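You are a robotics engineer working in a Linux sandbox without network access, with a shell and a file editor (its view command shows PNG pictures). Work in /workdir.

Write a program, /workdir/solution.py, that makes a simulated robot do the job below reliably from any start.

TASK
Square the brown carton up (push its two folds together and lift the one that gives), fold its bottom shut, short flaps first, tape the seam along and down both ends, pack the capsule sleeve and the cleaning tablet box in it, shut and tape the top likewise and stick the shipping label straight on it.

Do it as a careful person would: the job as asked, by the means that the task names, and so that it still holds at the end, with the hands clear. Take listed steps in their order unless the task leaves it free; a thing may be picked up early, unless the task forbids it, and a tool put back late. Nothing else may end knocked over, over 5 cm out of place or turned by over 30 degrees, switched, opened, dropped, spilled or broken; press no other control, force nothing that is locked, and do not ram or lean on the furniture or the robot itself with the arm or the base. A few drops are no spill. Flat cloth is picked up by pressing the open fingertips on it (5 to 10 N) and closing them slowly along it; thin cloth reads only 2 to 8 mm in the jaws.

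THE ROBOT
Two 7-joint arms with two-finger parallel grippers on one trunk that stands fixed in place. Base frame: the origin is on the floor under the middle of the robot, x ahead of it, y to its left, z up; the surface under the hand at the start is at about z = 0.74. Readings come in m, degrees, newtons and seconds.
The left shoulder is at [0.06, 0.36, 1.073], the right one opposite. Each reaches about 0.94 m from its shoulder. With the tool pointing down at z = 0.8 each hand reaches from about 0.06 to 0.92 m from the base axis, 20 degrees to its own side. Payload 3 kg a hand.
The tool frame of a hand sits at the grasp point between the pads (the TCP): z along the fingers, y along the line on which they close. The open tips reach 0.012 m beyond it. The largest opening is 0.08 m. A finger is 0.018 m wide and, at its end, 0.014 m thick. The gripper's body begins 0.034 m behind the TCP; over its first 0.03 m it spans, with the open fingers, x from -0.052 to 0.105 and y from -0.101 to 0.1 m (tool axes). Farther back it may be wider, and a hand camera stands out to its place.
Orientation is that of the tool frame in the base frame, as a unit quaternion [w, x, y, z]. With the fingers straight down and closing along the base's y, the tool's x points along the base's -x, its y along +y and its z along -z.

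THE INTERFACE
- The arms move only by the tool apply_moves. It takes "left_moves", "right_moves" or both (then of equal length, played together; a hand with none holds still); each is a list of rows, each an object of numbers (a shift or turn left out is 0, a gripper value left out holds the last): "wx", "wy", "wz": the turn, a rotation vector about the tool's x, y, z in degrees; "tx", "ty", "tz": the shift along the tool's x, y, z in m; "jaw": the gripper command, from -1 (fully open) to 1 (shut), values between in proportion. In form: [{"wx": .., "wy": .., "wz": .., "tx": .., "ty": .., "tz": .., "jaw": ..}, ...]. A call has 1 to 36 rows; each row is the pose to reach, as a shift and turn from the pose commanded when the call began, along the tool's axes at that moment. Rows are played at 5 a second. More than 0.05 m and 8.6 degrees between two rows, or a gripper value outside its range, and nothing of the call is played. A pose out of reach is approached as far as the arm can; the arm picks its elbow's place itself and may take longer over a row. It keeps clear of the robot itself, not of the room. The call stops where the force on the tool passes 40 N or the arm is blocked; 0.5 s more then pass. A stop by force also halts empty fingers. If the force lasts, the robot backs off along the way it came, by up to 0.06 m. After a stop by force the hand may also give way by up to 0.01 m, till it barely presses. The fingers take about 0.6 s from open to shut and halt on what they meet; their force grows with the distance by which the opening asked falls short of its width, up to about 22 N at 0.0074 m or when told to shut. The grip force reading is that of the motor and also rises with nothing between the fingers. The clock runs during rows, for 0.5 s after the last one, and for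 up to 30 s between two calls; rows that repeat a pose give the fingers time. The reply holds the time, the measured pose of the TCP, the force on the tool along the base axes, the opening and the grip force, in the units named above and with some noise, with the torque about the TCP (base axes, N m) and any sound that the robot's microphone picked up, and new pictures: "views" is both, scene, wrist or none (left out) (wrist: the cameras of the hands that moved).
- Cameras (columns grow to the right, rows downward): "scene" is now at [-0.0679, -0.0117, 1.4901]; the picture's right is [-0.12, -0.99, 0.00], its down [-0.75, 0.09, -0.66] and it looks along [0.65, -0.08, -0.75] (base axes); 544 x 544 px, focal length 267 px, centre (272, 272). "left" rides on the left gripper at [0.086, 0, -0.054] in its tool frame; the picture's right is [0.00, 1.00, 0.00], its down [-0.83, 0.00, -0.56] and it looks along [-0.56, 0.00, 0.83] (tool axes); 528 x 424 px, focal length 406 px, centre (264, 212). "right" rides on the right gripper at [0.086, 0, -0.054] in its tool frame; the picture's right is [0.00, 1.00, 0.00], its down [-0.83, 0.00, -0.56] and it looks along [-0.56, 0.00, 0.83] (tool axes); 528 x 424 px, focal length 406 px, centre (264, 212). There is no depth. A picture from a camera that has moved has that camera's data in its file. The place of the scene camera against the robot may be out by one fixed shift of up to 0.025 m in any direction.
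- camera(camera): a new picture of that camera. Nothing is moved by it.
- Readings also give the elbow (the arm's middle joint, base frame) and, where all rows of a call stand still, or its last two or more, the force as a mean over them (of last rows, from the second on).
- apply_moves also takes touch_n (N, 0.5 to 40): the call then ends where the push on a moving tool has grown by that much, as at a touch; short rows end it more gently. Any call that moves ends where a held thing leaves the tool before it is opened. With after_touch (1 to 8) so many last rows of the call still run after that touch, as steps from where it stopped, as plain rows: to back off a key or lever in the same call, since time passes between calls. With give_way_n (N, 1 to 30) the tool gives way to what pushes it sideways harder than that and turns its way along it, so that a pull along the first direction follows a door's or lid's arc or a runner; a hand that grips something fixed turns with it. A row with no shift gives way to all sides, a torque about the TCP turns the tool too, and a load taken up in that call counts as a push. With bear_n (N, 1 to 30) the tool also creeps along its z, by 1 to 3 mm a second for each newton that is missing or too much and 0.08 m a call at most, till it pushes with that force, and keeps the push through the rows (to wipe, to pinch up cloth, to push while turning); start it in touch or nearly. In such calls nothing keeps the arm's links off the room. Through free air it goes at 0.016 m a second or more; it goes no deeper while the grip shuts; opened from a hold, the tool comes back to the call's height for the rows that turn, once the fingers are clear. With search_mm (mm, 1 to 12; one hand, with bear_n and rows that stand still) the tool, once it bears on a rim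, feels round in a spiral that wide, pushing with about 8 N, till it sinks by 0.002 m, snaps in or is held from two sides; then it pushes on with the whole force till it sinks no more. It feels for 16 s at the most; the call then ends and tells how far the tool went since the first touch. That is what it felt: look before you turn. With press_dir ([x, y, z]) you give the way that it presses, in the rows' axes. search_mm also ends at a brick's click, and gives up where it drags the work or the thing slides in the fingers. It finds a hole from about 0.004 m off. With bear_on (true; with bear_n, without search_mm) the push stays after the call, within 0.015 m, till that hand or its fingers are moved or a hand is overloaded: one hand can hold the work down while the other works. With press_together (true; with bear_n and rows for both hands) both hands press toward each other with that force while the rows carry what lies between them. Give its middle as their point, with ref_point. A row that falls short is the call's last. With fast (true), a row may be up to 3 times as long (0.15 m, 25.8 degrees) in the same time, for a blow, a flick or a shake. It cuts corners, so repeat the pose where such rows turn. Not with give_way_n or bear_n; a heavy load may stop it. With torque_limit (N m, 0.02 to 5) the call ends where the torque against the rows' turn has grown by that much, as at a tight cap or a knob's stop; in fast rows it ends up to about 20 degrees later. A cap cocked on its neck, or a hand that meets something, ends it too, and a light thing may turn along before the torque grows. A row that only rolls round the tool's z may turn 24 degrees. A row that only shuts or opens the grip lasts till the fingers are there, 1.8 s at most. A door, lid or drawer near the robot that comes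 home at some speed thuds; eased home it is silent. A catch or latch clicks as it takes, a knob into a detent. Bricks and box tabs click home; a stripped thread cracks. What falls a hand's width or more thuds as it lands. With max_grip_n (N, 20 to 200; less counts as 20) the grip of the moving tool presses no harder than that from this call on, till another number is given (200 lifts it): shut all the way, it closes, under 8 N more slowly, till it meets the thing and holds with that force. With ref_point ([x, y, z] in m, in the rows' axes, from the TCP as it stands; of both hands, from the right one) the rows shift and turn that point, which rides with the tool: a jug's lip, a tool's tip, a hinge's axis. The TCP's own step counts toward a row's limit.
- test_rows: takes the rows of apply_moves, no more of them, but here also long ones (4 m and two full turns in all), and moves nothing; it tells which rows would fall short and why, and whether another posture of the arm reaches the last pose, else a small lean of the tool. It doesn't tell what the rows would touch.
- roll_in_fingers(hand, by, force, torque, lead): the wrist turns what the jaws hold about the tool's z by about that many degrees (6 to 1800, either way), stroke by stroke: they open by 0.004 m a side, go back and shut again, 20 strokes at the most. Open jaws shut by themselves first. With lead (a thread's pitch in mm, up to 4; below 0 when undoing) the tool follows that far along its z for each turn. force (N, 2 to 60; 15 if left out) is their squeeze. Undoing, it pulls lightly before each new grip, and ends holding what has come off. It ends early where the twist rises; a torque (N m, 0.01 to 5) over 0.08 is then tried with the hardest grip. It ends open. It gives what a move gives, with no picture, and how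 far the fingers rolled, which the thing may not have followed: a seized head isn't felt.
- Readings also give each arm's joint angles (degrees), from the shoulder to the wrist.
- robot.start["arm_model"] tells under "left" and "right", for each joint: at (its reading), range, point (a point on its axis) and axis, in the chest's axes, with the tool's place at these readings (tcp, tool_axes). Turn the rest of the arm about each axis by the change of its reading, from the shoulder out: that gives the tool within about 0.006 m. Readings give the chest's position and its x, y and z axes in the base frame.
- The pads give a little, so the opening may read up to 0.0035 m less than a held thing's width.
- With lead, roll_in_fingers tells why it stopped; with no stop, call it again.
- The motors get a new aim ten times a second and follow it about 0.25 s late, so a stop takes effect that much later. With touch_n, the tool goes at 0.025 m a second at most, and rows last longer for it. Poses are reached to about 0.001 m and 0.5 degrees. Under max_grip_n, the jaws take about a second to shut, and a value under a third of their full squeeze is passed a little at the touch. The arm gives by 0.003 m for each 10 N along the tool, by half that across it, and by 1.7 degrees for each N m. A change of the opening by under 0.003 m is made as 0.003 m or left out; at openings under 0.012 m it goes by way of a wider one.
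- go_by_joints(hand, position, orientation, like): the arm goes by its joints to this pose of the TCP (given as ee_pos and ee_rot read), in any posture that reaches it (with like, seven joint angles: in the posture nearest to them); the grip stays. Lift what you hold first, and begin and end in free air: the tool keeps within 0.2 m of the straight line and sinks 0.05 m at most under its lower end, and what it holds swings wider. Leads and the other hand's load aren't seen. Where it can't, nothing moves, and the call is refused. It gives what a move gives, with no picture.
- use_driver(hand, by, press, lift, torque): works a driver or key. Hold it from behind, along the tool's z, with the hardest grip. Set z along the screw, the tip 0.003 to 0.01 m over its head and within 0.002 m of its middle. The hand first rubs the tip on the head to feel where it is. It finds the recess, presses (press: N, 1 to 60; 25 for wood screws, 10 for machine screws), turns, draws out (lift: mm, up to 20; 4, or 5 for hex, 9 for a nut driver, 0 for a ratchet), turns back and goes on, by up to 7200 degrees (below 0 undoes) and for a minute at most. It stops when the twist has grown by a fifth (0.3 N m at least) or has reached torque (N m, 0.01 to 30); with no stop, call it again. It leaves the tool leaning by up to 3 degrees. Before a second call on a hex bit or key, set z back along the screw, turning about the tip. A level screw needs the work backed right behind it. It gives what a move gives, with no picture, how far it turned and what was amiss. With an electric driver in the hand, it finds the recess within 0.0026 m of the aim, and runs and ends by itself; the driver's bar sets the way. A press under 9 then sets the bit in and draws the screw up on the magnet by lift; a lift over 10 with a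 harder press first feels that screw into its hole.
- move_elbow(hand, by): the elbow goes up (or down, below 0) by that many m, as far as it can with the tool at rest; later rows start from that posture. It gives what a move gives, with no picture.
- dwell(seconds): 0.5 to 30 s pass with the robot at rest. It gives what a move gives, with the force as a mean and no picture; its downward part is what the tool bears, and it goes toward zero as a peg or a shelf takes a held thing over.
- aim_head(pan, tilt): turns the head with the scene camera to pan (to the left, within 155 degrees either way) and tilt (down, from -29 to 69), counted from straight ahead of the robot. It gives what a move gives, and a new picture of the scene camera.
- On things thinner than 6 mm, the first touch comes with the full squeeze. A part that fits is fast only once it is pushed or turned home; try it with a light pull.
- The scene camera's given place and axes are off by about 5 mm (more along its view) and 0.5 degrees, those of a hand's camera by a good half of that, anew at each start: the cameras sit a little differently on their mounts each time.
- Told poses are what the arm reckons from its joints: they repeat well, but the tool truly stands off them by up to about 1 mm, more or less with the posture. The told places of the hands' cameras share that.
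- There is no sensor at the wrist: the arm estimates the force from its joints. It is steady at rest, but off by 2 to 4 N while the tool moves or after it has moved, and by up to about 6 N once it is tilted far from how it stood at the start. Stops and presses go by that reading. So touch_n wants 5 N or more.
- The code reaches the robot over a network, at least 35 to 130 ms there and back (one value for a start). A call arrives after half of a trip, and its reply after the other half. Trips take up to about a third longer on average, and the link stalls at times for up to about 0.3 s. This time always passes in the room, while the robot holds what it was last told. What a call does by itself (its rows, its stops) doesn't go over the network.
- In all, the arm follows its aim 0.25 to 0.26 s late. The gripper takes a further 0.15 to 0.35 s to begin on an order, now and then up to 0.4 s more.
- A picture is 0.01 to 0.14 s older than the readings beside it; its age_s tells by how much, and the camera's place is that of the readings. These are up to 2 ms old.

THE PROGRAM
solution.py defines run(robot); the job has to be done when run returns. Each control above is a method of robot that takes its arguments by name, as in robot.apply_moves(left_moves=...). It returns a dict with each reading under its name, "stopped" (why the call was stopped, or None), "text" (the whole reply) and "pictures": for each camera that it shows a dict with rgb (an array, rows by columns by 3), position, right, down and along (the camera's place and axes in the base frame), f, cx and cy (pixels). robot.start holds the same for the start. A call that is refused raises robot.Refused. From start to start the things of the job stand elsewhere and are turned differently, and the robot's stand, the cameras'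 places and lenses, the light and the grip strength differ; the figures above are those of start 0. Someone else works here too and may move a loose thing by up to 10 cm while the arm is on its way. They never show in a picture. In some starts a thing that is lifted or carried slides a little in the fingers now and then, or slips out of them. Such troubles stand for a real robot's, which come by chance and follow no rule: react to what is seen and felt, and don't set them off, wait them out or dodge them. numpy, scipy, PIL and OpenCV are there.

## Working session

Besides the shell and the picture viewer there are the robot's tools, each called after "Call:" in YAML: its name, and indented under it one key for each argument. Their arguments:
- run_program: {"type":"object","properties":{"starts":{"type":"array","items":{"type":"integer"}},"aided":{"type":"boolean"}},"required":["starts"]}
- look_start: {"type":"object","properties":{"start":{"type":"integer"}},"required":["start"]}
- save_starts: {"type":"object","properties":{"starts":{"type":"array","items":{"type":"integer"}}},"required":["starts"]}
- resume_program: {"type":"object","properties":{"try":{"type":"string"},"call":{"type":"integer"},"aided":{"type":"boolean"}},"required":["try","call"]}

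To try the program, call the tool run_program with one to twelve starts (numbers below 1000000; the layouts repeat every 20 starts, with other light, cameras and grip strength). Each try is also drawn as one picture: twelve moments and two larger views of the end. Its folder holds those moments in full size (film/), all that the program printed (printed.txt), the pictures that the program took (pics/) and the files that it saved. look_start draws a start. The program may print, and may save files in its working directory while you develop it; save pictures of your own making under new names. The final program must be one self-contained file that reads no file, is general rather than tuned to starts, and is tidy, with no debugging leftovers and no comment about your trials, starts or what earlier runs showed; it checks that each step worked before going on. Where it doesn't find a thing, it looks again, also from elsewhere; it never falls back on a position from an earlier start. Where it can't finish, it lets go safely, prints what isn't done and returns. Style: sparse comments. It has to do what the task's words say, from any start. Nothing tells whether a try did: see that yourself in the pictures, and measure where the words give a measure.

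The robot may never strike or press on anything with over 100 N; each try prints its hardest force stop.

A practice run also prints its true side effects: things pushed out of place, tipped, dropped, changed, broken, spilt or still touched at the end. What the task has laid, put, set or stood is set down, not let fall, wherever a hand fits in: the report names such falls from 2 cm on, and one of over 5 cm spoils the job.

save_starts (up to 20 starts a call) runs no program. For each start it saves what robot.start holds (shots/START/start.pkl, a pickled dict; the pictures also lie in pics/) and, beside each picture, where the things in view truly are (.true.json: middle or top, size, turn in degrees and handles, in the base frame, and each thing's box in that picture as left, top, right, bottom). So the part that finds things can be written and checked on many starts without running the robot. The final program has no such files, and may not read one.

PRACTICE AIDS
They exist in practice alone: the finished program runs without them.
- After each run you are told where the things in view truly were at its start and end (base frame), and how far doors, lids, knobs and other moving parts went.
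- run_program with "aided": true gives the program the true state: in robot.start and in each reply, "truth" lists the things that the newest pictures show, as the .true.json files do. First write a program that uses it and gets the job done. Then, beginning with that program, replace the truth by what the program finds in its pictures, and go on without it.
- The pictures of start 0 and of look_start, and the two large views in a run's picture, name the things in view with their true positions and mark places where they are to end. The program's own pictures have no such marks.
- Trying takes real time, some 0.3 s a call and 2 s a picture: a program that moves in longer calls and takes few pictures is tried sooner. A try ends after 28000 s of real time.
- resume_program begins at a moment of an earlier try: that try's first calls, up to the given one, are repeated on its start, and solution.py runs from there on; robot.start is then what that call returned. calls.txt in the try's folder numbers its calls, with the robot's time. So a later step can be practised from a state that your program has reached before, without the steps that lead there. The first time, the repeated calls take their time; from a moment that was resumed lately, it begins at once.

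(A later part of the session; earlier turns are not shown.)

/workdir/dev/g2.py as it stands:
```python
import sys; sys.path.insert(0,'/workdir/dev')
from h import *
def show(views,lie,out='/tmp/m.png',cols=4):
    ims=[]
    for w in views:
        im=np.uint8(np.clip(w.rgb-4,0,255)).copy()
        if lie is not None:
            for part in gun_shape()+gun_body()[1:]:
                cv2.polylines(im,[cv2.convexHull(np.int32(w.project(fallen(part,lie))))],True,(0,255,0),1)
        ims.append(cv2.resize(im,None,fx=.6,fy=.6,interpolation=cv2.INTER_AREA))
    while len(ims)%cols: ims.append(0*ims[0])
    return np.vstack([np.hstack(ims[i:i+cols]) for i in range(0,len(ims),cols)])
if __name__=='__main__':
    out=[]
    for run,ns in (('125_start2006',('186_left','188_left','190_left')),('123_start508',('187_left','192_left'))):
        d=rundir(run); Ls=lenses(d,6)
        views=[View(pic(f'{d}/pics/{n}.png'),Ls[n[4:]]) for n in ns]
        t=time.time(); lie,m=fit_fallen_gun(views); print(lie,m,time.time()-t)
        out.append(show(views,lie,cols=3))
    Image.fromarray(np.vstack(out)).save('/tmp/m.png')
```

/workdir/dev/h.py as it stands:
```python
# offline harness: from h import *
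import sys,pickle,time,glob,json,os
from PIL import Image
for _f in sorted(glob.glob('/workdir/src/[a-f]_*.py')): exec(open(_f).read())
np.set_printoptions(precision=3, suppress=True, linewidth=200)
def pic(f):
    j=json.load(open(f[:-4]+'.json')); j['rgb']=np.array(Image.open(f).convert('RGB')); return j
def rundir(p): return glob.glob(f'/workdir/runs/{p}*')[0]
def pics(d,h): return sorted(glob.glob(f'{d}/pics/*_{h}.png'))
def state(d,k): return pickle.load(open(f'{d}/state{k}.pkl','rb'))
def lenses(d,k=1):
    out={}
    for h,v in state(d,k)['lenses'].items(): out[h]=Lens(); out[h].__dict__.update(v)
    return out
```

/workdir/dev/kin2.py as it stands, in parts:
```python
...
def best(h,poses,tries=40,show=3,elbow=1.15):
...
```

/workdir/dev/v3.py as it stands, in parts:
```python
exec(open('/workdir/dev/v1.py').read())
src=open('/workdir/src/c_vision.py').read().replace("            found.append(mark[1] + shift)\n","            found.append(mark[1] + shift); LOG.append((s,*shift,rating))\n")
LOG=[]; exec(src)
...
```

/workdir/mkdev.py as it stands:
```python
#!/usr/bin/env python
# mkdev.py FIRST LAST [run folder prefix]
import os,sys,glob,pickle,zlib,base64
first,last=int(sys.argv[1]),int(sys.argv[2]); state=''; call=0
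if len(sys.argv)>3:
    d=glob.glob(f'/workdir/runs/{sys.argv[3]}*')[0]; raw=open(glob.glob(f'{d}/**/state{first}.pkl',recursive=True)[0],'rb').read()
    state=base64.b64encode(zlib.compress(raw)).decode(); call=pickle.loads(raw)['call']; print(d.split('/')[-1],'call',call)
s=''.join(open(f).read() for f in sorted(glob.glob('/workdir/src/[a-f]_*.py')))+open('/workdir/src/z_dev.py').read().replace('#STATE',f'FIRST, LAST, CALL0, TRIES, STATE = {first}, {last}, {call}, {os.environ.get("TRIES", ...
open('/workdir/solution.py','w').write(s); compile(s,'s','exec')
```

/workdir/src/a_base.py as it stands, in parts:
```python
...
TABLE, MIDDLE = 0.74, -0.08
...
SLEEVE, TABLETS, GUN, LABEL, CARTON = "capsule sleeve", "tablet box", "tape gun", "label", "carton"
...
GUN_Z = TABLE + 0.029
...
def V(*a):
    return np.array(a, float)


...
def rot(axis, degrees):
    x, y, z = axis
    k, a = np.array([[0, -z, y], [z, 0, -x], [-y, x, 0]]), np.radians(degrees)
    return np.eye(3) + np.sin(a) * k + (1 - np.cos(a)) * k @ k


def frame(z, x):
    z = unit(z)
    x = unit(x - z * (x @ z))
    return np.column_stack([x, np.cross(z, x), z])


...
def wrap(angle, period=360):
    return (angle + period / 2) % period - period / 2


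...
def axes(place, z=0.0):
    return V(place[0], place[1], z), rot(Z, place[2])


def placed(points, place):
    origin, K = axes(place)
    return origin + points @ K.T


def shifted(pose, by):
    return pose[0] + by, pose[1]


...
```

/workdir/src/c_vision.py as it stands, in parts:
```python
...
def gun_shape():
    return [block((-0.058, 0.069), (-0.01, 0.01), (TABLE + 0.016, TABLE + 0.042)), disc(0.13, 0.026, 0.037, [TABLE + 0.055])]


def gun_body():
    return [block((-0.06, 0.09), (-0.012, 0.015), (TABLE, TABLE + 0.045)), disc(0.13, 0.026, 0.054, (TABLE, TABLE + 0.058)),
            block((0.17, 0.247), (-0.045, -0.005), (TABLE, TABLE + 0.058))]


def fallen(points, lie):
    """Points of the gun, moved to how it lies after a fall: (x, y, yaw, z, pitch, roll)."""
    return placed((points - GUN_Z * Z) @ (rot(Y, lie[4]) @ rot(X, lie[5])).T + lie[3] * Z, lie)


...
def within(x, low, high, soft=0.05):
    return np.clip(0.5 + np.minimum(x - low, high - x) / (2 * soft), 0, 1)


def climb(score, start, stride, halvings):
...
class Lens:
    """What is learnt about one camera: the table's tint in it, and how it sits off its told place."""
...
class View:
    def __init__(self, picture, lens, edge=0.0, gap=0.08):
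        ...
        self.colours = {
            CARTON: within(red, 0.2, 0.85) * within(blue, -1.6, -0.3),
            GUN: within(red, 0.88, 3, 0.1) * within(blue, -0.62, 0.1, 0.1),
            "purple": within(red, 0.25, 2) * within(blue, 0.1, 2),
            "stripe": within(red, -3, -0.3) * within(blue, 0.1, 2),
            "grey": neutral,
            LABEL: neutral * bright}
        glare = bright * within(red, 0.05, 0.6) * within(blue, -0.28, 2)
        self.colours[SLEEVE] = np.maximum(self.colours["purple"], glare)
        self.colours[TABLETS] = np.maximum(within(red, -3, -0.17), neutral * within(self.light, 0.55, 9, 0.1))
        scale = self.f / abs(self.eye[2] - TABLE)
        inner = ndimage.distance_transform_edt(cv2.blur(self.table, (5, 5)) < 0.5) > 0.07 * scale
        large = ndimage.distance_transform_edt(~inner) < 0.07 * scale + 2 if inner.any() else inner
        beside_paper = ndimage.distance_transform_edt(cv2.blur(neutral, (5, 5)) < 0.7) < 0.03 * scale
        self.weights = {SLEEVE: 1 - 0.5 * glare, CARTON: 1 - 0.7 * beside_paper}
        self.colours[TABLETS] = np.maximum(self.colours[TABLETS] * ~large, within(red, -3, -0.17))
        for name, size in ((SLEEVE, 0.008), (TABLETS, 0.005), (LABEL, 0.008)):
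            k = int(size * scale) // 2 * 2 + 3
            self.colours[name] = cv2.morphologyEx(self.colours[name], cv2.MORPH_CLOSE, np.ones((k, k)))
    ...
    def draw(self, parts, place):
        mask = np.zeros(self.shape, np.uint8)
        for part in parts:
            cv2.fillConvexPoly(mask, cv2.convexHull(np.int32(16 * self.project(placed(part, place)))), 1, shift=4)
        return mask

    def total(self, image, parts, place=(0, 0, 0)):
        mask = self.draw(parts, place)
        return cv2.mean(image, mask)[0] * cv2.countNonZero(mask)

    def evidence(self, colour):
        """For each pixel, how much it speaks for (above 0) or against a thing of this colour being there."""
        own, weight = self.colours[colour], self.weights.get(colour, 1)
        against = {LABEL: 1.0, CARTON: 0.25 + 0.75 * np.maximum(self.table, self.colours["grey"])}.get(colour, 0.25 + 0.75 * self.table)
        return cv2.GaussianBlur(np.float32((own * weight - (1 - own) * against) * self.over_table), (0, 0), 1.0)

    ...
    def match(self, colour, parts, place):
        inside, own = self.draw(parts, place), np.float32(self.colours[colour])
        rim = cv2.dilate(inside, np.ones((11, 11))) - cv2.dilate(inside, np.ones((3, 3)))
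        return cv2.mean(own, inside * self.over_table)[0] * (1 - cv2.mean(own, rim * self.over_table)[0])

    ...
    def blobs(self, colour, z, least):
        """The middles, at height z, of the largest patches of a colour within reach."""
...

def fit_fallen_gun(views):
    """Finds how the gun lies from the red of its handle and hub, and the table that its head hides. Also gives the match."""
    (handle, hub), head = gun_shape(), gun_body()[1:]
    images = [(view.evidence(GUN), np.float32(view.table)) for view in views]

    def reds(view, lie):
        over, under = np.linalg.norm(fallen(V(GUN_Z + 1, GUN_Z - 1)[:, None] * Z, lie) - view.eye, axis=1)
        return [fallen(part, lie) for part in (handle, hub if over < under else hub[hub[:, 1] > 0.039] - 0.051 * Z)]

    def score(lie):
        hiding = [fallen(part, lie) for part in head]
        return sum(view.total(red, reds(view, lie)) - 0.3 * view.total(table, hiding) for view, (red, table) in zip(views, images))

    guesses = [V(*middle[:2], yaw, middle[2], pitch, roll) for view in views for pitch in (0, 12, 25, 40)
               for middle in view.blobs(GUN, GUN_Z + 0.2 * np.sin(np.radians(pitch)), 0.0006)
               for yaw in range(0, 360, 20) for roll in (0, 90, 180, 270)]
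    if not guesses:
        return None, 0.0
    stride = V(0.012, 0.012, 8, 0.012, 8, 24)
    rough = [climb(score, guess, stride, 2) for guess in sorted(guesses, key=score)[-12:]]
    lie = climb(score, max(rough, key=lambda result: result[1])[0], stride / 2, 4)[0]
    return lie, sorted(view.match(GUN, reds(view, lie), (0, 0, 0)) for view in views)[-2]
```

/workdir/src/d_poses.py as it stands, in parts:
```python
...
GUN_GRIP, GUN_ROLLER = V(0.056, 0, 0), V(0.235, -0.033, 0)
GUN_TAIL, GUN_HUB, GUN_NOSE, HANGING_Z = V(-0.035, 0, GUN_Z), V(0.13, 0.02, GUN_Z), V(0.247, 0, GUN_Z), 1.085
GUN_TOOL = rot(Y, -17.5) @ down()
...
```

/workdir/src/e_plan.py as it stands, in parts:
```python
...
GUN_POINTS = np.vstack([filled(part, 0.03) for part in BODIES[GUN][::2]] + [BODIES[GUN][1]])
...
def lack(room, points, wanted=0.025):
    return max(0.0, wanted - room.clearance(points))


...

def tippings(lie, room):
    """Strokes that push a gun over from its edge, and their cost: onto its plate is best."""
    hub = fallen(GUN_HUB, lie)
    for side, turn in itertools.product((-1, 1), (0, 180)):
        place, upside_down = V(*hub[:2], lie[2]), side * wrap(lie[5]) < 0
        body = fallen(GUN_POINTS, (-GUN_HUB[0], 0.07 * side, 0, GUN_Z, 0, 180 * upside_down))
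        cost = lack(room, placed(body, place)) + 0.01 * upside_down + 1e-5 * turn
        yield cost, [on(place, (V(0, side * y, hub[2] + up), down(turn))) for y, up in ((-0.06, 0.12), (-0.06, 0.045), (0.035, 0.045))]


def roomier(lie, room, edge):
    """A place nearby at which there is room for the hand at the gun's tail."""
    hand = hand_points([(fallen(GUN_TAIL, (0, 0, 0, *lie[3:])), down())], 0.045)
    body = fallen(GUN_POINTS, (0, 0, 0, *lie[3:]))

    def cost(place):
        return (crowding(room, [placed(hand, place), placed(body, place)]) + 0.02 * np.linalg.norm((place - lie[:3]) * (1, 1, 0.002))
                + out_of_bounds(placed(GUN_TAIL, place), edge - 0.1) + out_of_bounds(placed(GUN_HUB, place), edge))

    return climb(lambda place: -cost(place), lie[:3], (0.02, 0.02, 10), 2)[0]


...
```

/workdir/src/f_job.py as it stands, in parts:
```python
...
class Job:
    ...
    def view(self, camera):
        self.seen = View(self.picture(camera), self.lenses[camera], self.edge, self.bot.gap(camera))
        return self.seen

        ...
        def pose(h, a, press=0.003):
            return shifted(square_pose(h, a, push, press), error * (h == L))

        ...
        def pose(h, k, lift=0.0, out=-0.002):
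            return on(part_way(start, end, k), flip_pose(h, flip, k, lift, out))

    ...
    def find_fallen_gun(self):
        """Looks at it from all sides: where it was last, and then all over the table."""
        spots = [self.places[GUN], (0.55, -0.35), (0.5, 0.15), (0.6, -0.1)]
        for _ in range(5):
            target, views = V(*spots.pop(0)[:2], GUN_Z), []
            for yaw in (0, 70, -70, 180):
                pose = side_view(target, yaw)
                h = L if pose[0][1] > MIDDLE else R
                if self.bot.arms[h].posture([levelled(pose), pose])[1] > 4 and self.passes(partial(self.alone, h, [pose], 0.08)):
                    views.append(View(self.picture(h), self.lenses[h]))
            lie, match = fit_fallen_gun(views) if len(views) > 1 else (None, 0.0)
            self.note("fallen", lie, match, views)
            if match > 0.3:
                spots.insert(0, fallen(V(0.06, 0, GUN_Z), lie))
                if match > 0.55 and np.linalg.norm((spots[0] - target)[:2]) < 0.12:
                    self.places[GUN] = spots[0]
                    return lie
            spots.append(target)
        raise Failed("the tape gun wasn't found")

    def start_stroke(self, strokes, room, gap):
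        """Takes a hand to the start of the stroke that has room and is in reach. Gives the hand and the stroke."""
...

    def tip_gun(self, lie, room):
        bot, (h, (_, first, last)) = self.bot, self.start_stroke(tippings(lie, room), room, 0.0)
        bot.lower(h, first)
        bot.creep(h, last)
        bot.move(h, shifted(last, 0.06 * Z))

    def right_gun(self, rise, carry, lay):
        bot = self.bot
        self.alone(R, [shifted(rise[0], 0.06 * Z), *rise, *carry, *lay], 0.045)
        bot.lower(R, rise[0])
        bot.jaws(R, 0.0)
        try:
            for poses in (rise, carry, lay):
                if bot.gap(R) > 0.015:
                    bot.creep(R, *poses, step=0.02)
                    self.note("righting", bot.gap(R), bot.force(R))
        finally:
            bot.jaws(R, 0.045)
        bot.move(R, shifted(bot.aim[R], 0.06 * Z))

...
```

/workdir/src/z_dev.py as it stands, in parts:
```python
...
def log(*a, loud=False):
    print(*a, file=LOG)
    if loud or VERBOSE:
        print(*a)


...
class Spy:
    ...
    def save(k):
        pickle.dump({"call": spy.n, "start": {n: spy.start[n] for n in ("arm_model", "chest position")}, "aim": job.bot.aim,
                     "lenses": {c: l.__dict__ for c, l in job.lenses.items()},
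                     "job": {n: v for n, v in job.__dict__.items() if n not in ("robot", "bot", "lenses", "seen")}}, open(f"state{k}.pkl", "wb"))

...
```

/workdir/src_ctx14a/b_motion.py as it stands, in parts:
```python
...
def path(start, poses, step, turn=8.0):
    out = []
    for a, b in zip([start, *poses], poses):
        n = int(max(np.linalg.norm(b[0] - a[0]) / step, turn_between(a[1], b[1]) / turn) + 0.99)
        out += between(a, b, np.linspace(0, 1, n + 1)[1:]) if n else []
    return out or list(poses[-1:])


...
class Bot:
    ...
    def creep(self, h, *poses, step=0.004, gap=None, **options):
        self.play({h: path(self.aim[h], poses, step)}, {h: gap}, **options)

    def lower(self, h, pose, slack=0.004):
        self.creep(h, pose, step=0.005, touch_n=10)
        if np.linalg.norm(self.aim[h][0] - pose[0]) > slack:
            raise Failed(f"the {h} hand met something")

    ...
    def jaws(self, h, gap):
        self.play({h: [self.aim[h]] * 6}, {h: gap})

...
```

View /tmp/a.png

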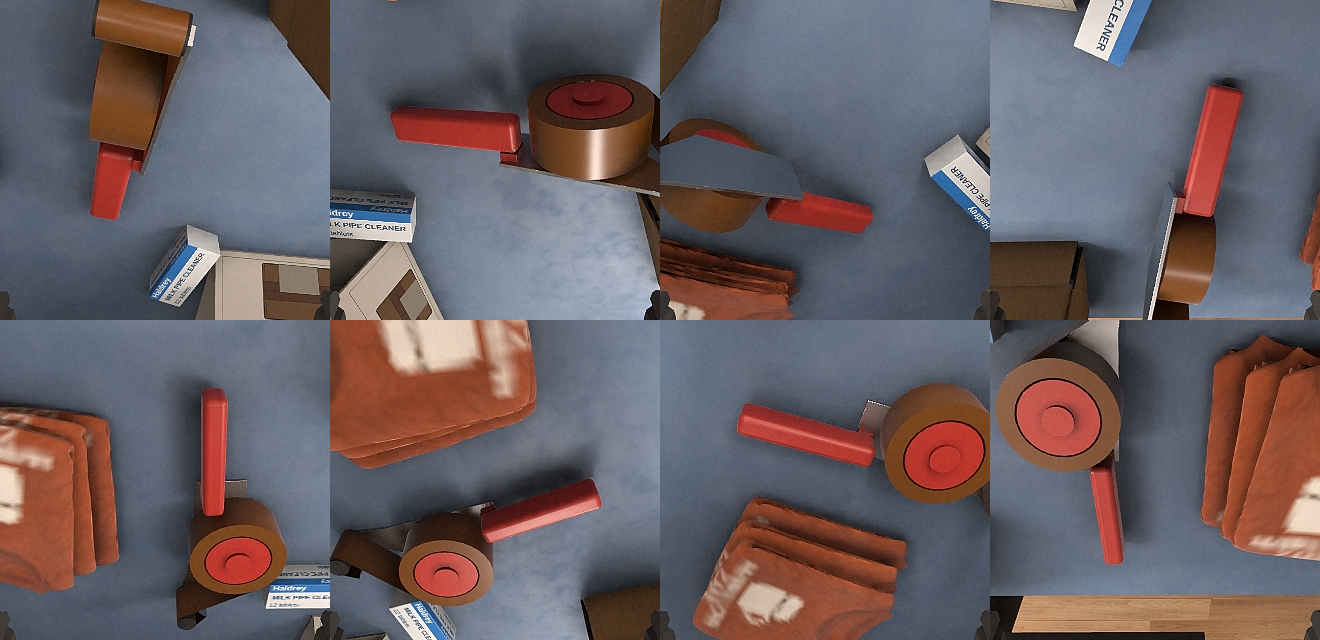

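```bash
cd /workdir && python - <<'EOF'
p='src/f_job.py'; s=open(p).read()
a=s.index("    def tip_gun("); b=s.index("    def right_gun(")
s=s[:a]+'''    def tip_gun(self, lie, room):
        bot, (h, (_, grip, *tilted, away)) = self.bot, self.start_stroke(tippings(lie, room), room, 0.08)
        bot.lower(h, grip)
        bot.jaws(h, 0.048)
        try:
            bot.creep(h, *tilted)
        finally:
            bot.jaws(h, 0.08)
        bot.creep(h, away, step=0.008)

'''+s[b:]
open(p,'w').write(s)
p='src/e_plan.py'; s=open(p).read()
a=s.index("def tippings("); b=s.index("def roomier(")
s=s[:a]+'''def tippings(lie, room):
    """Strokes that tilt a gun by its roll till it comes off its edge, and their cost: onto its plate is best."""
    up, place = np.sign(wrap(lie[5])), V(*fallen(GUN_HUB, lie)[:2], lie[2])
    for side, camera in itertools.product((-1, 1), (-X, X)):
        at, tool = fallen(GUN_HUB + 0.036 * up * Y, lie), rot(Z, lie[2]) @ rot(Y, lie[4]) @ rot(X, 90 * up) @ frame(-up * Y, camera)
        pivot, turns = placed(V(0, 0.025 * side, TABLE), place), [rot(axes(place)[1][:, 0], -side * a) for a in (0, 14, 28, 42)]
        poses = [(pivot + turn @ (at - pivot), turn @ tool) for turn in turns]
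        above, away = (shifted(pose, -0.06 * pose[1][:, 2]) for pose in poses[::3])
        body = fallen(GUN_POINTS, (-GUN_HUB[0], 0.07 * side, 0, GUN_Z, 0, 180 * (side != up)))
        yield lack(room, placed(body, place)) + 0.008 * (side != up) + 0.001 * camera[0], [above, *poses, away]


'''+s[b:]
open(p,'w').write(s)
EOF
sed -i 's/V(0.13, 0.02, GUN_Z)/V(0.128, 0.024, GUN_Z)/' src/d_poses.py
grep -n "DROP\|fallen" runs/128_start2019/log.txt | head -4; ./x.sh dev/e1.py 6 7 125_start2019
```

```text
9:DROP 8 of 24 [ 0.537 -0.135  1.065] ([0.681, -0.295, 0.772], [0.605, -0.241, 0.789], 145.0, 90)
11:  fallen 146 0.673 -0.291 -36 z0.777 p22 r90 m0.86 4 | true 0.681 -0.295 145 z0.772 tilt 90
12:  fallen 152 0.678 -0.294 142 z0.772 p-17 r-81 m0.73 3 | true 0.681 -0.295 145 z0.772 tilt 90
16:  fallen 170 0.659 -0.319 166 z0.771 p-22 r-87 m0.82 4 | true 0.659 -0.316 167 z0.772 tilt 90
125_start2019 call 106
```

Call:
resume_program:
  try: "125_start2019"
  call: 106
  aided: true

```text
start 2019: the program ran to its end; ended at 919 s after 277 calls; force stops 0; side effects: none; picture: runs/129_start2019/film.png
truly, at the start (base frame, m): brown carton middle [0.487, 0.054, 0.742], turned -67.0 degrees; capsule sleeve middle [0.706, 0.147, 0.76], turned -70.0 degrees; brown carton inside top [0.446, 0.037, 0.813], turned -67.0 degrees; cleaning tablet box middle [0.697, -0.166, 0.757], turned 49.0 degrees; shipping label middle [0.539, 0.261, 0.815], turned -57.0 degrees; label feeder middle [0.561, 0.275, 0.777], turned -57.0 degrees; brown carton back bottom flap middle [0.463, -0.108, 0.751], turned to 0.0 degrees (shut 90.0, open 0.0); brown carton back wall middle [0.542, -0.074, 0.751], turned to 178.0 degrees (shut 90.0, open 0.0); red tape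 gun middle [0.576, -0.333, 0.769], turned 3.0 degrees; long dark post middle [0.665, 0.505, 0.832], turned -90.0 degrees; brown carton back top flap middle [0.622, -0.04, 0.751], turned to 0.0 degrees (shut 90.0, open 0.0); brown carton front bottom flap middle [0.408, 0.02, 0.742], turned to 0.0 degrees (shut 90.0, open 0.0); brown carton left top flap middle [0.551, 0.115, 0.748], turned to 0.0 degrees (shut 90.0, open 0.0); long dark post middle [0.665, 0.555, 0.832], turned -90.0 degrees; brown carton left bottom flap middle [0.4, 0.049, 0.748], turned to 0.0 degrees (shut 90.0, open 0.0); brass thumb nut middle [0.585, 0.51, 0.75], turned -90.0 degrees
truly, at the end (base frame, m): brown carton middle [0.346, -0.056, 0.861], turned -88.0 degrees; capsule sleeve middle [0.44, 0.381, 0.76], turned -90.0 degrees; brown carton inside top [0.418, -0.054, 0.906], turned -88.0 degrees; cleaning tablet box middle [0.736, -0.219, 0.757], turned 129.0 degrees; shipping label middle [0.539, 0.261, 0.815], turned -57.0 degrees; folded orange t-shirt middle [0.572, -0.539, 0.791], turned -88.0 degrees; label feeder middle [0.561, 0.275, 0.777], turned -57.0 degrees; folded orange t-shirt middle [0.572, -0.542, 0.771], turned -89.0 degrees; brown carton right bottom flap middle [0.421, -0.123, 0.908], turned to 90.9 degrees (shut 90.0, open 0.0); folded orange t-shirt middle [0.571, -0.537, 0.75], turned -91.0 degrees; brown carton left wall middle [0.415, 0.045, 0.861], turned to 87.2 degrees (shut 90.0, open 0.0); brown carton left bottom flap middle [0.414, 0.009, 0.907], turned to 91.9 degrees (shut 90.0, open 0.0); red tape gun middle [0.509, 0.171, 0.767], turned -33.0 degrees; brass thumb nut middle [0.585, 0.51, 0.75], turned -90.0 degrees; long dark post middle [0.665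, 0.555, 0.832], turned -90.0 degrees; pale shelf middle [0.47, 0.62, 0.745], turned -90.0 degrees
truly, parts that move: brown carton back bottom flap turns from 90 (shut) to 0 (open) degrees: 0 at the start, 0 to 90.4 on the way, 53.2 at the end; brown carton back wall turns from 90 (shut) to 0 (open) degrees: 178 at the start, 92.6 to 178 on the way, 92.8 at the end; brown carton back top flap turns from 90 (shut) to 0 (open) degrees: 0 at the start, 0 to 1.3 on the way, 0.4 at the end; brown carton front bottom flap turns from 90 (shut) to 0 (open) degrees: 0 at the start, 0 to 90.4 on the way, 53.2 at the end; brown carton left top flap turns from 90 (shut) to 0 (open) degrees: 0 at the start, 0 to 0 on the way, -0 at the end; brown carton left bottom flap turns from 90 (shut) to 0 (open) degrees: 0 at the start, 0 to 92 on the way, 91.9 at the end; brown carton right bottom flap turns from 90 (shut) to 0 (open) degrees: 90.8 at the start, 90.8 to 90.9 on the way, 90.9 at the end; brown carton left wall turns from 90 (shut) to 0 (open) degrees: 87.4 at the start, 87.2 to 87.4 on the way, 87.2 at the end
s asked; the commanded
  MOVED gun calls 159 160 t434 [ 0.59  -0.285  0.769] [ 0.591 -0.186  0.769] tcp 0.05>0.05
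  fallen 172 0.583 -0.283 76 z0.769 p0 r0 m0.92 4 | true 0.583 -0.281 75 z0.769 tilt 0
  MOVED gun calls 175 176 t484 [ 0.591 -0.186  0.769] [0.641 0.003 0.913] tcp 0.13>0.14
  righting 0.0220 [-1 0 -5]
  MOVED gun calls 176 177 t490 [0.641 0.003 0.913] [ 0.676 -0.327  0.95 ] tcp 0.14>0.14
  righting 0.0220 [ 0 0 -6]
  MOVED gun calls 177 178 t495 [ 0.676 -0.327  0.95 ] [ 0.593 -0.333  0.771] tcp 0.14>0.15
  righting 0.0220 [-2 1 6]
  fallen 193 0.499 -0.359 4 z0.771 p2 r2 m0.88 4 | true 0.499 -0.357 4 z0.769 tilt 0
  fallen 207 0.499 -0.358 4 z0.769 p1 r0 m0.91 4 | true 0.499 -0.357 4 z0.769 tilt 0
  fetched in 196 s
  car 0.421 -0.062 [-0.4 85.  50. ] m0.92 err 1 0 0.2 bb53 bw93 lb92 lw87
  tap 0.498 -0.358 [4.3] m0.89 err -1 -1 0.3 
  confirm tap [-2 0 0] 0.8278
  ! 229 heard: thud
  SLID 229 gun [-37.  18.  13.] [-226.   73.  195.] -33.0 178
DROP 14 of 24 [0.483 0.097 1.065] ([0.44, 0.237, 0.761], [0.509, 0.171, 0.767], -33.0, 176)
  fallen 247 0.439 0.236 -34 z0.762 p-2 r177 m0.49 3 | true 0.440 0.237 -33 z0.761 tilt 176
  fallen 262 0.438 0.237 -34 z0.763 p-1 r174 m0.43 4 | true 0.440 0.237 -33 z0.761 tilt 176
  fallen 277 0.439 0.236 -34 z0.763 p-1 r174 m0.43 4 | true 0.440 0.237 -33 z0.761 tilt 176
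  fallen 292 0.440 0.236 -34 z0.763 p-1 r176 m0.42 4 | true 0.440 0.237 -33 z0.761 tilt 176
  fallen 307 0.439 0.236 -34 z0.764 p-0 r174 m0.42 4 | true 0.440 0.237 -33 z0.761 tilt 176
  FAILED the tape gun wasn't found
  TROUBLE c307 ['recover', 'fetch_gun', 'find_fallen_gun']
[(array([0.64 , 0.202, 1.062]), [17.9, 9.7, -2.9, 107.5, 0.8, 62.9, -165.3]), (array([ 0.381, -0.46 ,  1.061]), [-15.8, -38.0, -1.3, 155.6, -1.0, 62.6, -16.3])]
  fallen 318 0.439 0.235 -34 z0.762 p-1 r177 m0.48 3 | true 0.440 0.237 -33 z0.761 tilt 176
  fallen 333 0.439 0.236 -34 z0.763 p-0 r174 m0.42 4 | true 0.440 0.237 -33 z0.761 tilt 176
  fallen 348 0.439 0.236 -34 z0.763 p-1 r176 m0.43 4 | true 0.440 0.237 -33 z0.761 tilt 176
  fallen 363 0.438 0.236 -34 z0.763 p-0 r172 m0.44 4 | true 0.440 0.237 -33 z0.761 tilt 176
  fallen 378 0.438 0.236 -34 z0.763 p-1 r174 m0.43 4 | true 0.440 0.237 -33 z0.761 tilt 176
  FAILED the tape gun wasn't found
  TROUBLE c378 ['recover', 'fetch_gun', 'find_fallen_gun']
[(array([0.638, 0.202, 1.062]), [18.0, 9.3, -2.9, 108.0, 0.5, 62.8, -165.2]), (array([ 0.381, -0.46 ,  1.061]), [-15.8, -38.0, -1.3, 155.6, -1.1, 62.6, -16.3])]
END 7
```

```bash
cd /workdir; head -24 runs/129_start2019/printed.txt | cut -c1-170; cat > dev/fg.py <<'EOF'
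import sys; sys.path.insert(0,'/workdir/dev')
from g2 import *
def load(f):
    pics,t,lie,l=pickle.load(open(f,'rb'))
    views=[]
    for rgb,c,meta in pics:
        lens=Lens(); lens.__dict__.update(l[c])
        views.append(View({**meta,'rgb':rgb},lens))
    return views,t,lie
if __name__=='__main__':
    out=[]
    for f in sys.argv[1:]:
        views,t,lie=load(f)
        out.append(show(views,lie))
    Image.fromarray(np.vstack(out)).save('/tmp/m.png')
EOF
python dev/fg.py runs/129_start2019/fallen262.pkl runs/129_start2019/fallen193.pkl runs/128_start2019/fallen146.pkl runs/127_start2019/fallen145.pkl
```

```text
6 tape the bottom t0 c106
  tap 0.483 -0.357 [3.7] m0.88 err -0 -2 0.7 
  confirm tap [-5 0 0] 0.8315
  ! 125 heard: thud
  MOVED tab calls 124 125 t342 [ 0.705 -0.219  0.757] [ 0.736 -0.219  0.757] tcp 0.31>0.37
  SLID 125 gun [-36.  17.  14.] [-190. -146.  234.] 75.0 0
DROP 8 of 24 [ 0.537 -0.136  1.065] ([0.583, -0.38, 0.769], [0.59, -0.285, 0.769], 75.0, 0)
  fallen 146 0.583 -0.382 76 z0.770 p1 r0 m0.89 4 | true 0.583 -0.380 75 z0.769 tilt 0
  fallen 157 0.582 -0.382 75 z0.771 p2 r0 m0.93 4 | true 0.583 -0.380 75 z0.769 tilt 0
  ! 159 stopped in row 17 (right hand): the force on the tool changed by as much as was asked; the commanded
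  MOVED gun calls 159 160 t434 [ 0.59  -0.285  0.769] [ 0.591 -0.186  0.769] tcp 0.05>0.05
  fallen 172 0.583 -0.283 76 z0.769 p0 r0 m0.92 4 | true 0.583 -0.281 75 z0.769 tilt 0
  MOVED gun calls 175 176 t484 [ 0.591 -0.186  0.769] [0.641 0.003 0.913] tcp 0.13>0.14
  righting 0.0220 [-1 0 -5]
  MOVED gun calls 176 177 t490 [0.641 0.003 0.913] [ 0.676 -0.327  0.95 ] tcp 0.14>0.14
  righting 0.0220 [ 0 0 -6]
  MOVED gun calls 177 178 t495 [ 0.676 -0.327  0.95 ] [ 0.593 -0.333  0.771] tcp 0.14>0.15
  righting 0.0220 [-2 1 6]
  fallen 193 0.499 -0.359 4 z0.771 p2 r2 m0.88 4 | true 0.499 -0.357 4 z0.769 tilt 0
  fallen 207 0.499 -0.358 4 z0.769 p1 r0 m0.91 4 | true 0.499 -0.357 4 z0.769 tilt 0
  fetched in 196 s
  car 0.421 -0.062 [-0.4 85.  50. ] m0.92 err 1 0 0.2 bb53 bw93 lb92 lw87
  tap 0.498 -0.358 [4.3] m0.89 err -1 -1 0.3 
  confirm tap [-2 0 0] 0.8278
```

View /tmp/m.png

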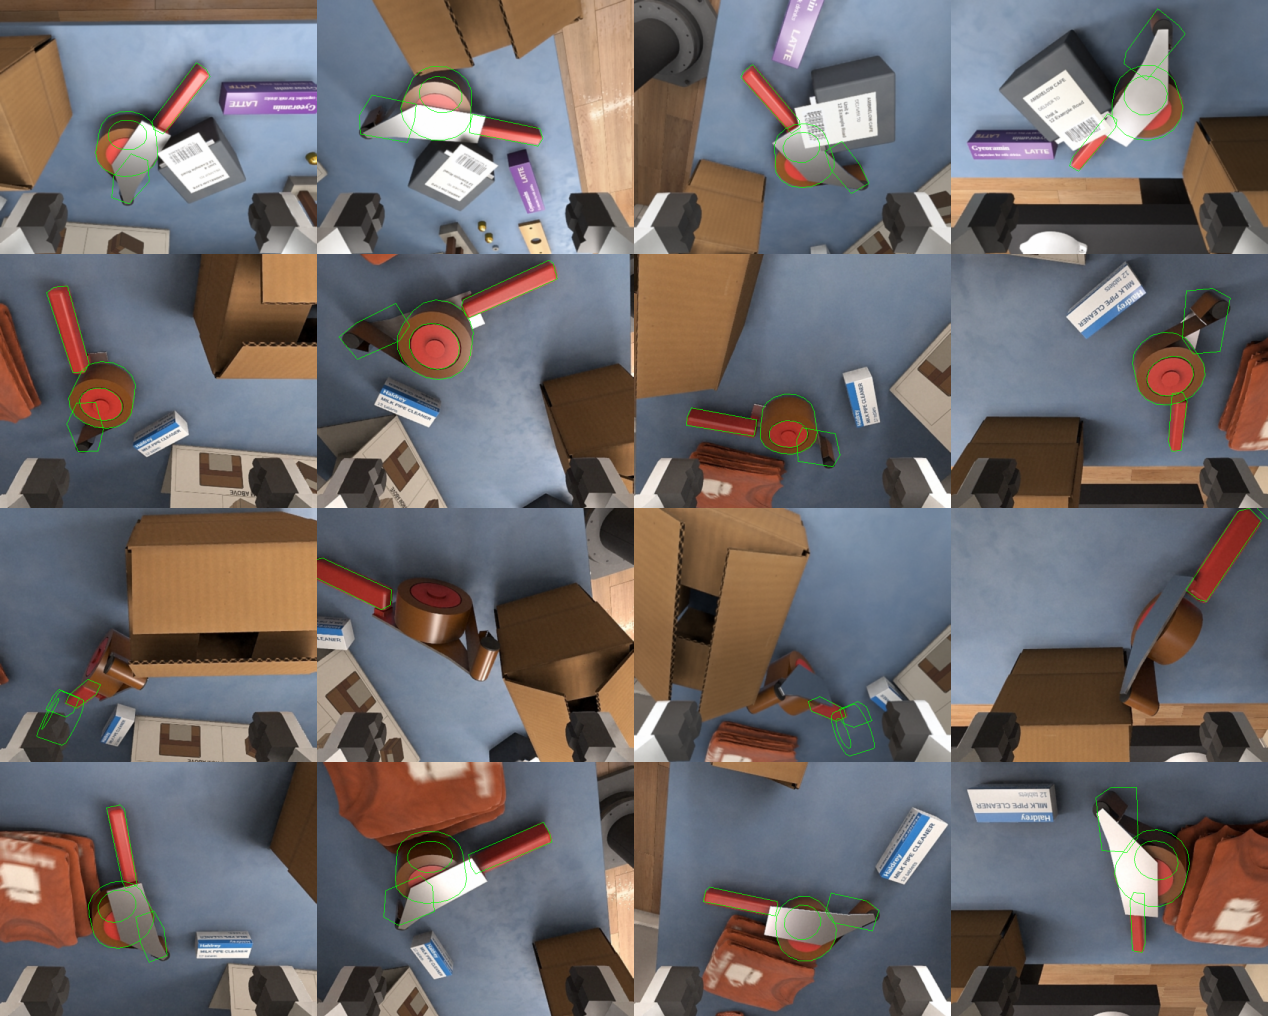

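```bash
cd /workdir && python - <<'EOF'
p='src/c_vision.py'; s=open(p).read()
a=s.index("def fit_fallen_gun(")
s=s[:a]+'''def fit_fallen_gun(views):
    """Finds how the gun lies from the red of its handle and hub, and the table that its head hides. Also gives the match."""
    (handle, hub), head = gun_shape(), gun_body()[1:]
    images, corners = [(view.evidence(GUN), np.float32(view.table)) for view in views], np.vstack([handle, *head])

    def reds(view, lie):
        over, under = np.linalg.norm(fallen(V(GUN_Z + 1, GUN_Z - 1)[:, None] * Z, lie) - view.eye, axis=1)
        parts = (handle, hub) if over < under else (np.minimum(handle, (0.05, 1, 1)), hub[hub[:, 1] > 0.039] - 0.051 * Z)
        return [fallen(part, lie) for part in parts]

    def depth(lie):
        return TABLE - fallen(corners, lie)[:, 2].min()

    def score(lie):
        hiding = [fallen(part, lie) for part in head]
        seen = sum(view.total(red, reds(view, lie)) - 0.3 * view.total(table, hiding) for view, (red, table) in zip(views, images))
        return seen - 2e5 * max(0, depth(lie) - 0.008)

    guesses = []
    for pitch, roll in ((-21, -90), (-8, 90), *itertools.product((-20, 0, 12, 25, 40), (0, 180))):
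        z = depth((0, 0, 0, 0, pitch, roll))
        guesses += [V(*at[:2], yaw, z, pitch, roll) for view in views for at in view.blobs(GUN, z, 0.0006) for yaw in range(0, 360, 15)]
    if not guesses:
        return None, 0.0
    stride = V(0.012, 0.012, 8, 0.012, 8, 24)
    rough = [climb(score, guess, stride, 2) for guess in sorted(guesses, key=score)[-12:]]
    lie = climb(score, max(rough, key=lambda result: result[1])[0], stride / 2, 4)[0]
    return lie, sorted(view.match(GUN, reds(view, lie)[:1], (0, 0, 0)) for view in views)[-2]
'''
open(p,'w').write(s)
EOF
cat > dev/fe.py <<'EOF'
import sys; sys.path.insert(0,'/workdir/dev')
from fg import *
for f in sys.argv[1:]:
    views,t,old=load(f); t0=time.time()
    lie,m=fit_fallen_gun(views)
    print(f[5:8],f.split('fallen')[1][:-4],len(views),'-' if lie is None else "%.3f %.3f %4.0f z%.3f p%3.0f r%4.0f"%(*lie[:2],wrap(lie[2]),lie[3],*wrap(lie[4:])),'m%.2f'%m,'| true',t and "%.3f %.3f %4.0f z%.3f tilt %s" % (*t["handles"][0][:2], t["yaw"], t["handles"][0][2], t.get("tilt")),'%.1fs'%(time.time()-t0))
EOF
cat dev/h.py | head -20; ./mkdev.py 0 16; python dev/fe.py runs/129_start2019/fallen{146,172,193,247,262}.pkl runs/128_start2019/fallen{146,152,170,330}.pkl runs/127_start2019/fallen{145,165,212,226,242}.pkl
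```

```text
# offline harness: from h import *
import sys,pickle,time,glob,json,os
from PIL import Image
for _f in sorted(glob.glob('/workdir/src/[a-f]_*.py')): exec(open(_f).read())
np.set_printoptions(precision=3, suppress=True, linewidth=200)
def pic(f):
    j=json.load(open(f[:-4]+'.json')); j['rgb']=np.array(Image.open(f).convert('RGB')); return j
def rundir(p): return glob.glob(f'/workdir/runs/{p}*')[0]
def pics(d,h): return sorted(glob.glob(f'{d}/pics/*_{h}.png'))
def state(d,k): return pickle.load(open(f'{d}/state{k}.pkl','rb'))
def lenses(d,k=1):
    out={}
    for h,v in state(d,k)['lenses'].items(): out[h]=Lens(); out[h].__dict__.update(v)
    return out
129 146 4 0.582 -0.382   75 z0.770 p  2 r   0 m0.87 | true 0.583 -0.380   75 z0.769 tilt 0 4.8s
129 172 4 0.583 -0.283   76 z0.769 p  0 r   0 m0.84 | true 0.583 -0.281   75 z0.769 tilt 0 4.6s
129 193 4 0.499 -0.359    4 z0.771 p  2 r   2 m0.81 | true 0.499 -0.357    4 z0.769 tilt 0 4.9s
129 247 3 0.439 0.236  -34 z0.763 p -2 r 177 m0.46 | true 0.440 0.237  -33 z0.761 tilt 176 2.5s
129 262 4 0.439 0.235  -34 z0.763 p -1 r 176 m0.44 | true 0.440 0.237  -33 z0.761 tilt 176 3.8s
128 146 4 0.678 -0.293  144 z0.775 p-18 r -87 m0.80 | true 0.681 -0.295  145 z0.772 tilt 90 3.3s
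128 152 3 0.675 -0.292  143 z0.775 p-17 r -86 m0.78 | true 0.681 -0.295  145 z0.772 tilt 90 2.6s
128 170 4 0.660 -0.318  166 z0.772 p-21 r -87 m0.85 | true 0.659 -0.316  167 z0.772 tilt 90 3.4s
128 330 4 0.625 -0.268  167 z0.770 p-20 r -87 m0.74 | true 0.625 -0.267  168 z0.772 tilt 90 3.6s
127 145 4 0.475 -0.411    6 z0.767 p -2 r 164 m0.56 | true 0.475 -0.409    7 z0.766 tilt 165 4.3s
127 165 4 0.494 -0.359    4 z0.769 p  1 r   2 m0.84 | true 0.494 -0.357    3 z0.769 tilt 0 5.2s
127 212 4 0.519 -0.372 -105 z0.786 p  0 r 120 m0.55 | true 0.516 -0.380   77 z0.772 tilt 90 4.0s
127 226 4 0.516 -0.380   76 z0.774 p-20 r -90 m0.87 | true 0.516 -0.380   77 z0.772 tilt 90 4.1s
127 242 4 0.500 -0.377   75 z0.772 p-20 r -90 m0.83 | true 0.500 -0.376   75 z0.772 tilt 90 3.6s
```

```bash
cd /workdir && cat > /tmp/t.py <<'EOF'
import sys; sys.path.insert(0,'/workdir/dev')
from fg import *
for f in ('129_start2019/fallen262','127_start2019/fallen145','127_start2019/fallen165','127_start2019/fallen212'):
    pics_,t,lie,l=pickle.load(open(f'/workdir/runs/{f}.pkl','rb'))
    views,t,lie=load(f'/workdir/runs/{f}.pkl')
    for v,(rgb,c,meta) in zip(views,pics_):
        m=cv2.erode(v.draw([fallen(np.minimum(gun_shape()[0],(0.05,1,1)),lie)],(0,0,0)),np.ones((3,3)))>0
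        tint=np.log(v.rgb[...,::2]/v.rgb[...,1:2])-l[c]['tint']
        if m.any(): print(f[-3:],m.sum(),np.percentile(tint[m][:,0],(10,50,90)),np.percentile(tint[m][:,1],(10,50,90)),np.median(v.rgb[m],0),l[c]['tint'])
v=views[1]
EOF
python /tmp/t.py; python dev/fg.py runs/127_start2019/fallen212.pkl
```

```text
262 3144 [0.476 0.753 1.139] [-0.226 -0.177 -0.029] [236.455 112.334 106.934] [-0.126  0.141]
262 2858 [0.601 0.882 1.128] [-0.229 -0.182 -0.051] [186.197  76.013  69.831] [-0.126  0.141]
262 2786 [0.762 0.922 1.181] [-0.249 -0.211 -0.097] [226.315  99.403  92.759] [-0.126  0.141]
262 1806 [0.132 0.86  1.041] [-0.242 -0.196 -0.14 ] [242.772 108.639 101.062] [-0.126  0.141]
145 2928 [0.759 0.915 1.206] [-0.294 -0.223 -0.176] [212.399  87.754  80.225] [-0.087  0.128]
145 3958 [0.745 1.179 1.311] [-0.295 -0.229 -0.177] [100.586  32.16   29.532] [-0.087  0.128]
145 2424 [0.789 0.907 1.111] [-0.236 -0.198 -0.114] [182.882  82.191  74.787] [-0.087  0.128]
145 1714 [0.151 0.999 1.086] [-0.272 -0.235 -0.163] [196.459  77.459  69.156] [-0.087  0.128]
165 2304 [0.97  1.137 1.238] [-0.302 -0.265 -0.162] [198.05   67.213  57.999] [-0.087  0.128]
165 2779 [0.497 1.172 1.273] [-0.264 -0.19  -0.148] [104.396  33.492  29.457] [-0.087  0.128]
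165 3444 [0.856 1.135 1.215] [-0.277 -0.233 -0.164] [185.036  63.44   55.501] [-0.087  0.128]
165 1844 [0.753 1.005 1.086] [-0.27  -0.244 -0.181] [193.609  76.964  68.583] [-0.087  0.128]
212 2347 [1.173 1.231 1.288] [-0.342 -0.299 -0.176] [168.874  52.664  43.598] [-0.087  0.128]
212 1417 [0.906 1.182 1.232] [-0.311 -0.281 -0.224] [176.785  58.523  49.771] [-0.087  0.128]
212 1015 [0.575 1.029 1.127] [-0.451 -0.292 -0.112] [150.441  61.375  53.818] [-0.126  0.141]
212 1874 [0.408 0.974 1.133] [-0.316 -0.283 -0.215] [153.674  64.579  55.178] [-0.087  0.128]
```

View /tmp/m.png

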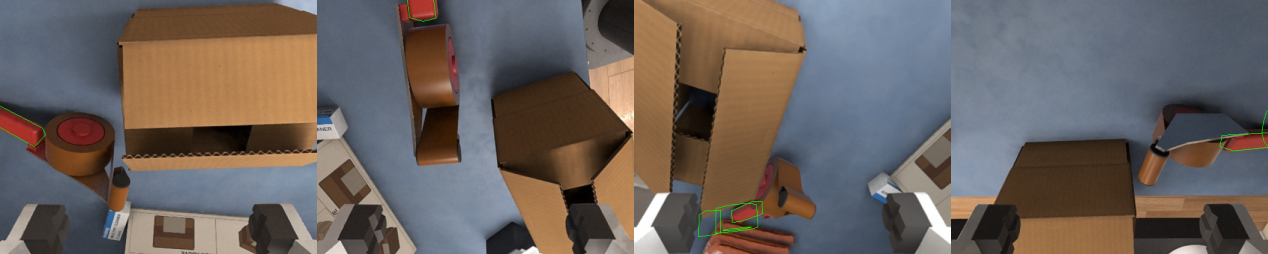

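```bash
cd /workdir && python - <<'EOF'
p='src/c_vision.py'; s=open(p).read()
s=s.replace('''        self.colours[SLEEVE] = np.maximum(self.colours["purple"], glare)
''','''        self.colours[SLEEVE] = np.maximum(self.colours["purple"], glare)
        self.colours["red"] = np.maximum(self.colours[GUN], within(red, 0.5, 3, 0.1) * within(blue, -0.3, 0.05))
''')
a=s.index("def fit_fallen_gun(")
t=s[a:].replace('view.evidence(GUN)','view.evidence("red")').replace('view.blobs(GUN,','view.blobs("red",').replace('view.match(GUN,','view.match("red",')
open(p,'w').write(s[:a]+t)
p='src/f_job.py'; s=open(p).read()
s=s.replace("if match > 0.55 and np.linalg.norm((spots[0] - target)[:2]) < 0.12:","if match > 0.5 and np.linalg.norm((spots[0] - target)[:2]) < 0.12:")
open(p,'w').write(s)
EOF
python dev/fe.py runs/129_start2019/fallen{146,247,262}.pkl runs/128_start2019/fallen{146,152,170,330}.pkl runs/127_start2019/fallen{145,165,212,226,242}.pkl; (cat dev/drop.py; echo "ROWS = (14, 8, 11)") > dev/e1.py; ./x.sh dev/e1.py 6 7 125_start2019
```

```text
129 146 4 0.584 -0.382   76 z0.768 p  0 r   0 m0.86 | true 0.583 -0.380   75 z0.769 tilt 0 4.9s
129 247 3 0.441 0.235  -34 z0.763 p -2 r-180 m0.82 | true 0.440 0.237  -33 z0.761 tilt 176 2.4s
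129 262 4 0.438 0.237  -34 z0.763 p -2 r 176 m0.90 | true 0.440 0.237  -33 z0.761 tilt 176 4.7s
128 146 4 0.680 -0.295  144 z0.773 p-19 r -87 m0.76 | true 0.681 -0.295  145 z0.772 tilt 90 3.7s
128 152 3 0.674 -0.294  142 z0.778 p-16 r -84 m0.76 | true 0.681 -0.295  145 z0.772 tilt 90 2.7s
128 170 4 0.659 -0.318  166 z0.772 p-22 r -86 m0.84 | true 0.659 -0.316  167 z0.772 tilt 90 3.5s
128 330 4 0.625 -0.268  165 z0.772 p-19 r -81 m0.78 | true 0.625 -0.267  168 z0.772 tilt 90 3.9s
127 145 4 0.475 -0.411    7 z0.769 p -1 r 165 m0.88 | true 0.475 -0.409    7 z0.766 tilt 165 4.1s
127 165 4 0.494 -0.357    3 z0.769 p  1 r   0 m0.88 | true 0.494 -0.357    3 z0.769 tilt 0 5.0s
127 212 4 0.514 -0.381   75 z0.772 p-20 r -90 m0.71 | true 0.516 -0.380   77 z0.772 tilt 90 3.8s
127 226 4 0.516 -0.380   76 z0.772 p-19 r -88 m0.82 | true 0.516 -0.380   77 z0.772 tilt 90 3.8s
127 242 4 0.500 -0.377   75 z0.772 p-20 r -88 m0.86 | true 0.500 -0.376   75 z0.772 tilt 90 3.8s
125_start2019 call 106
```

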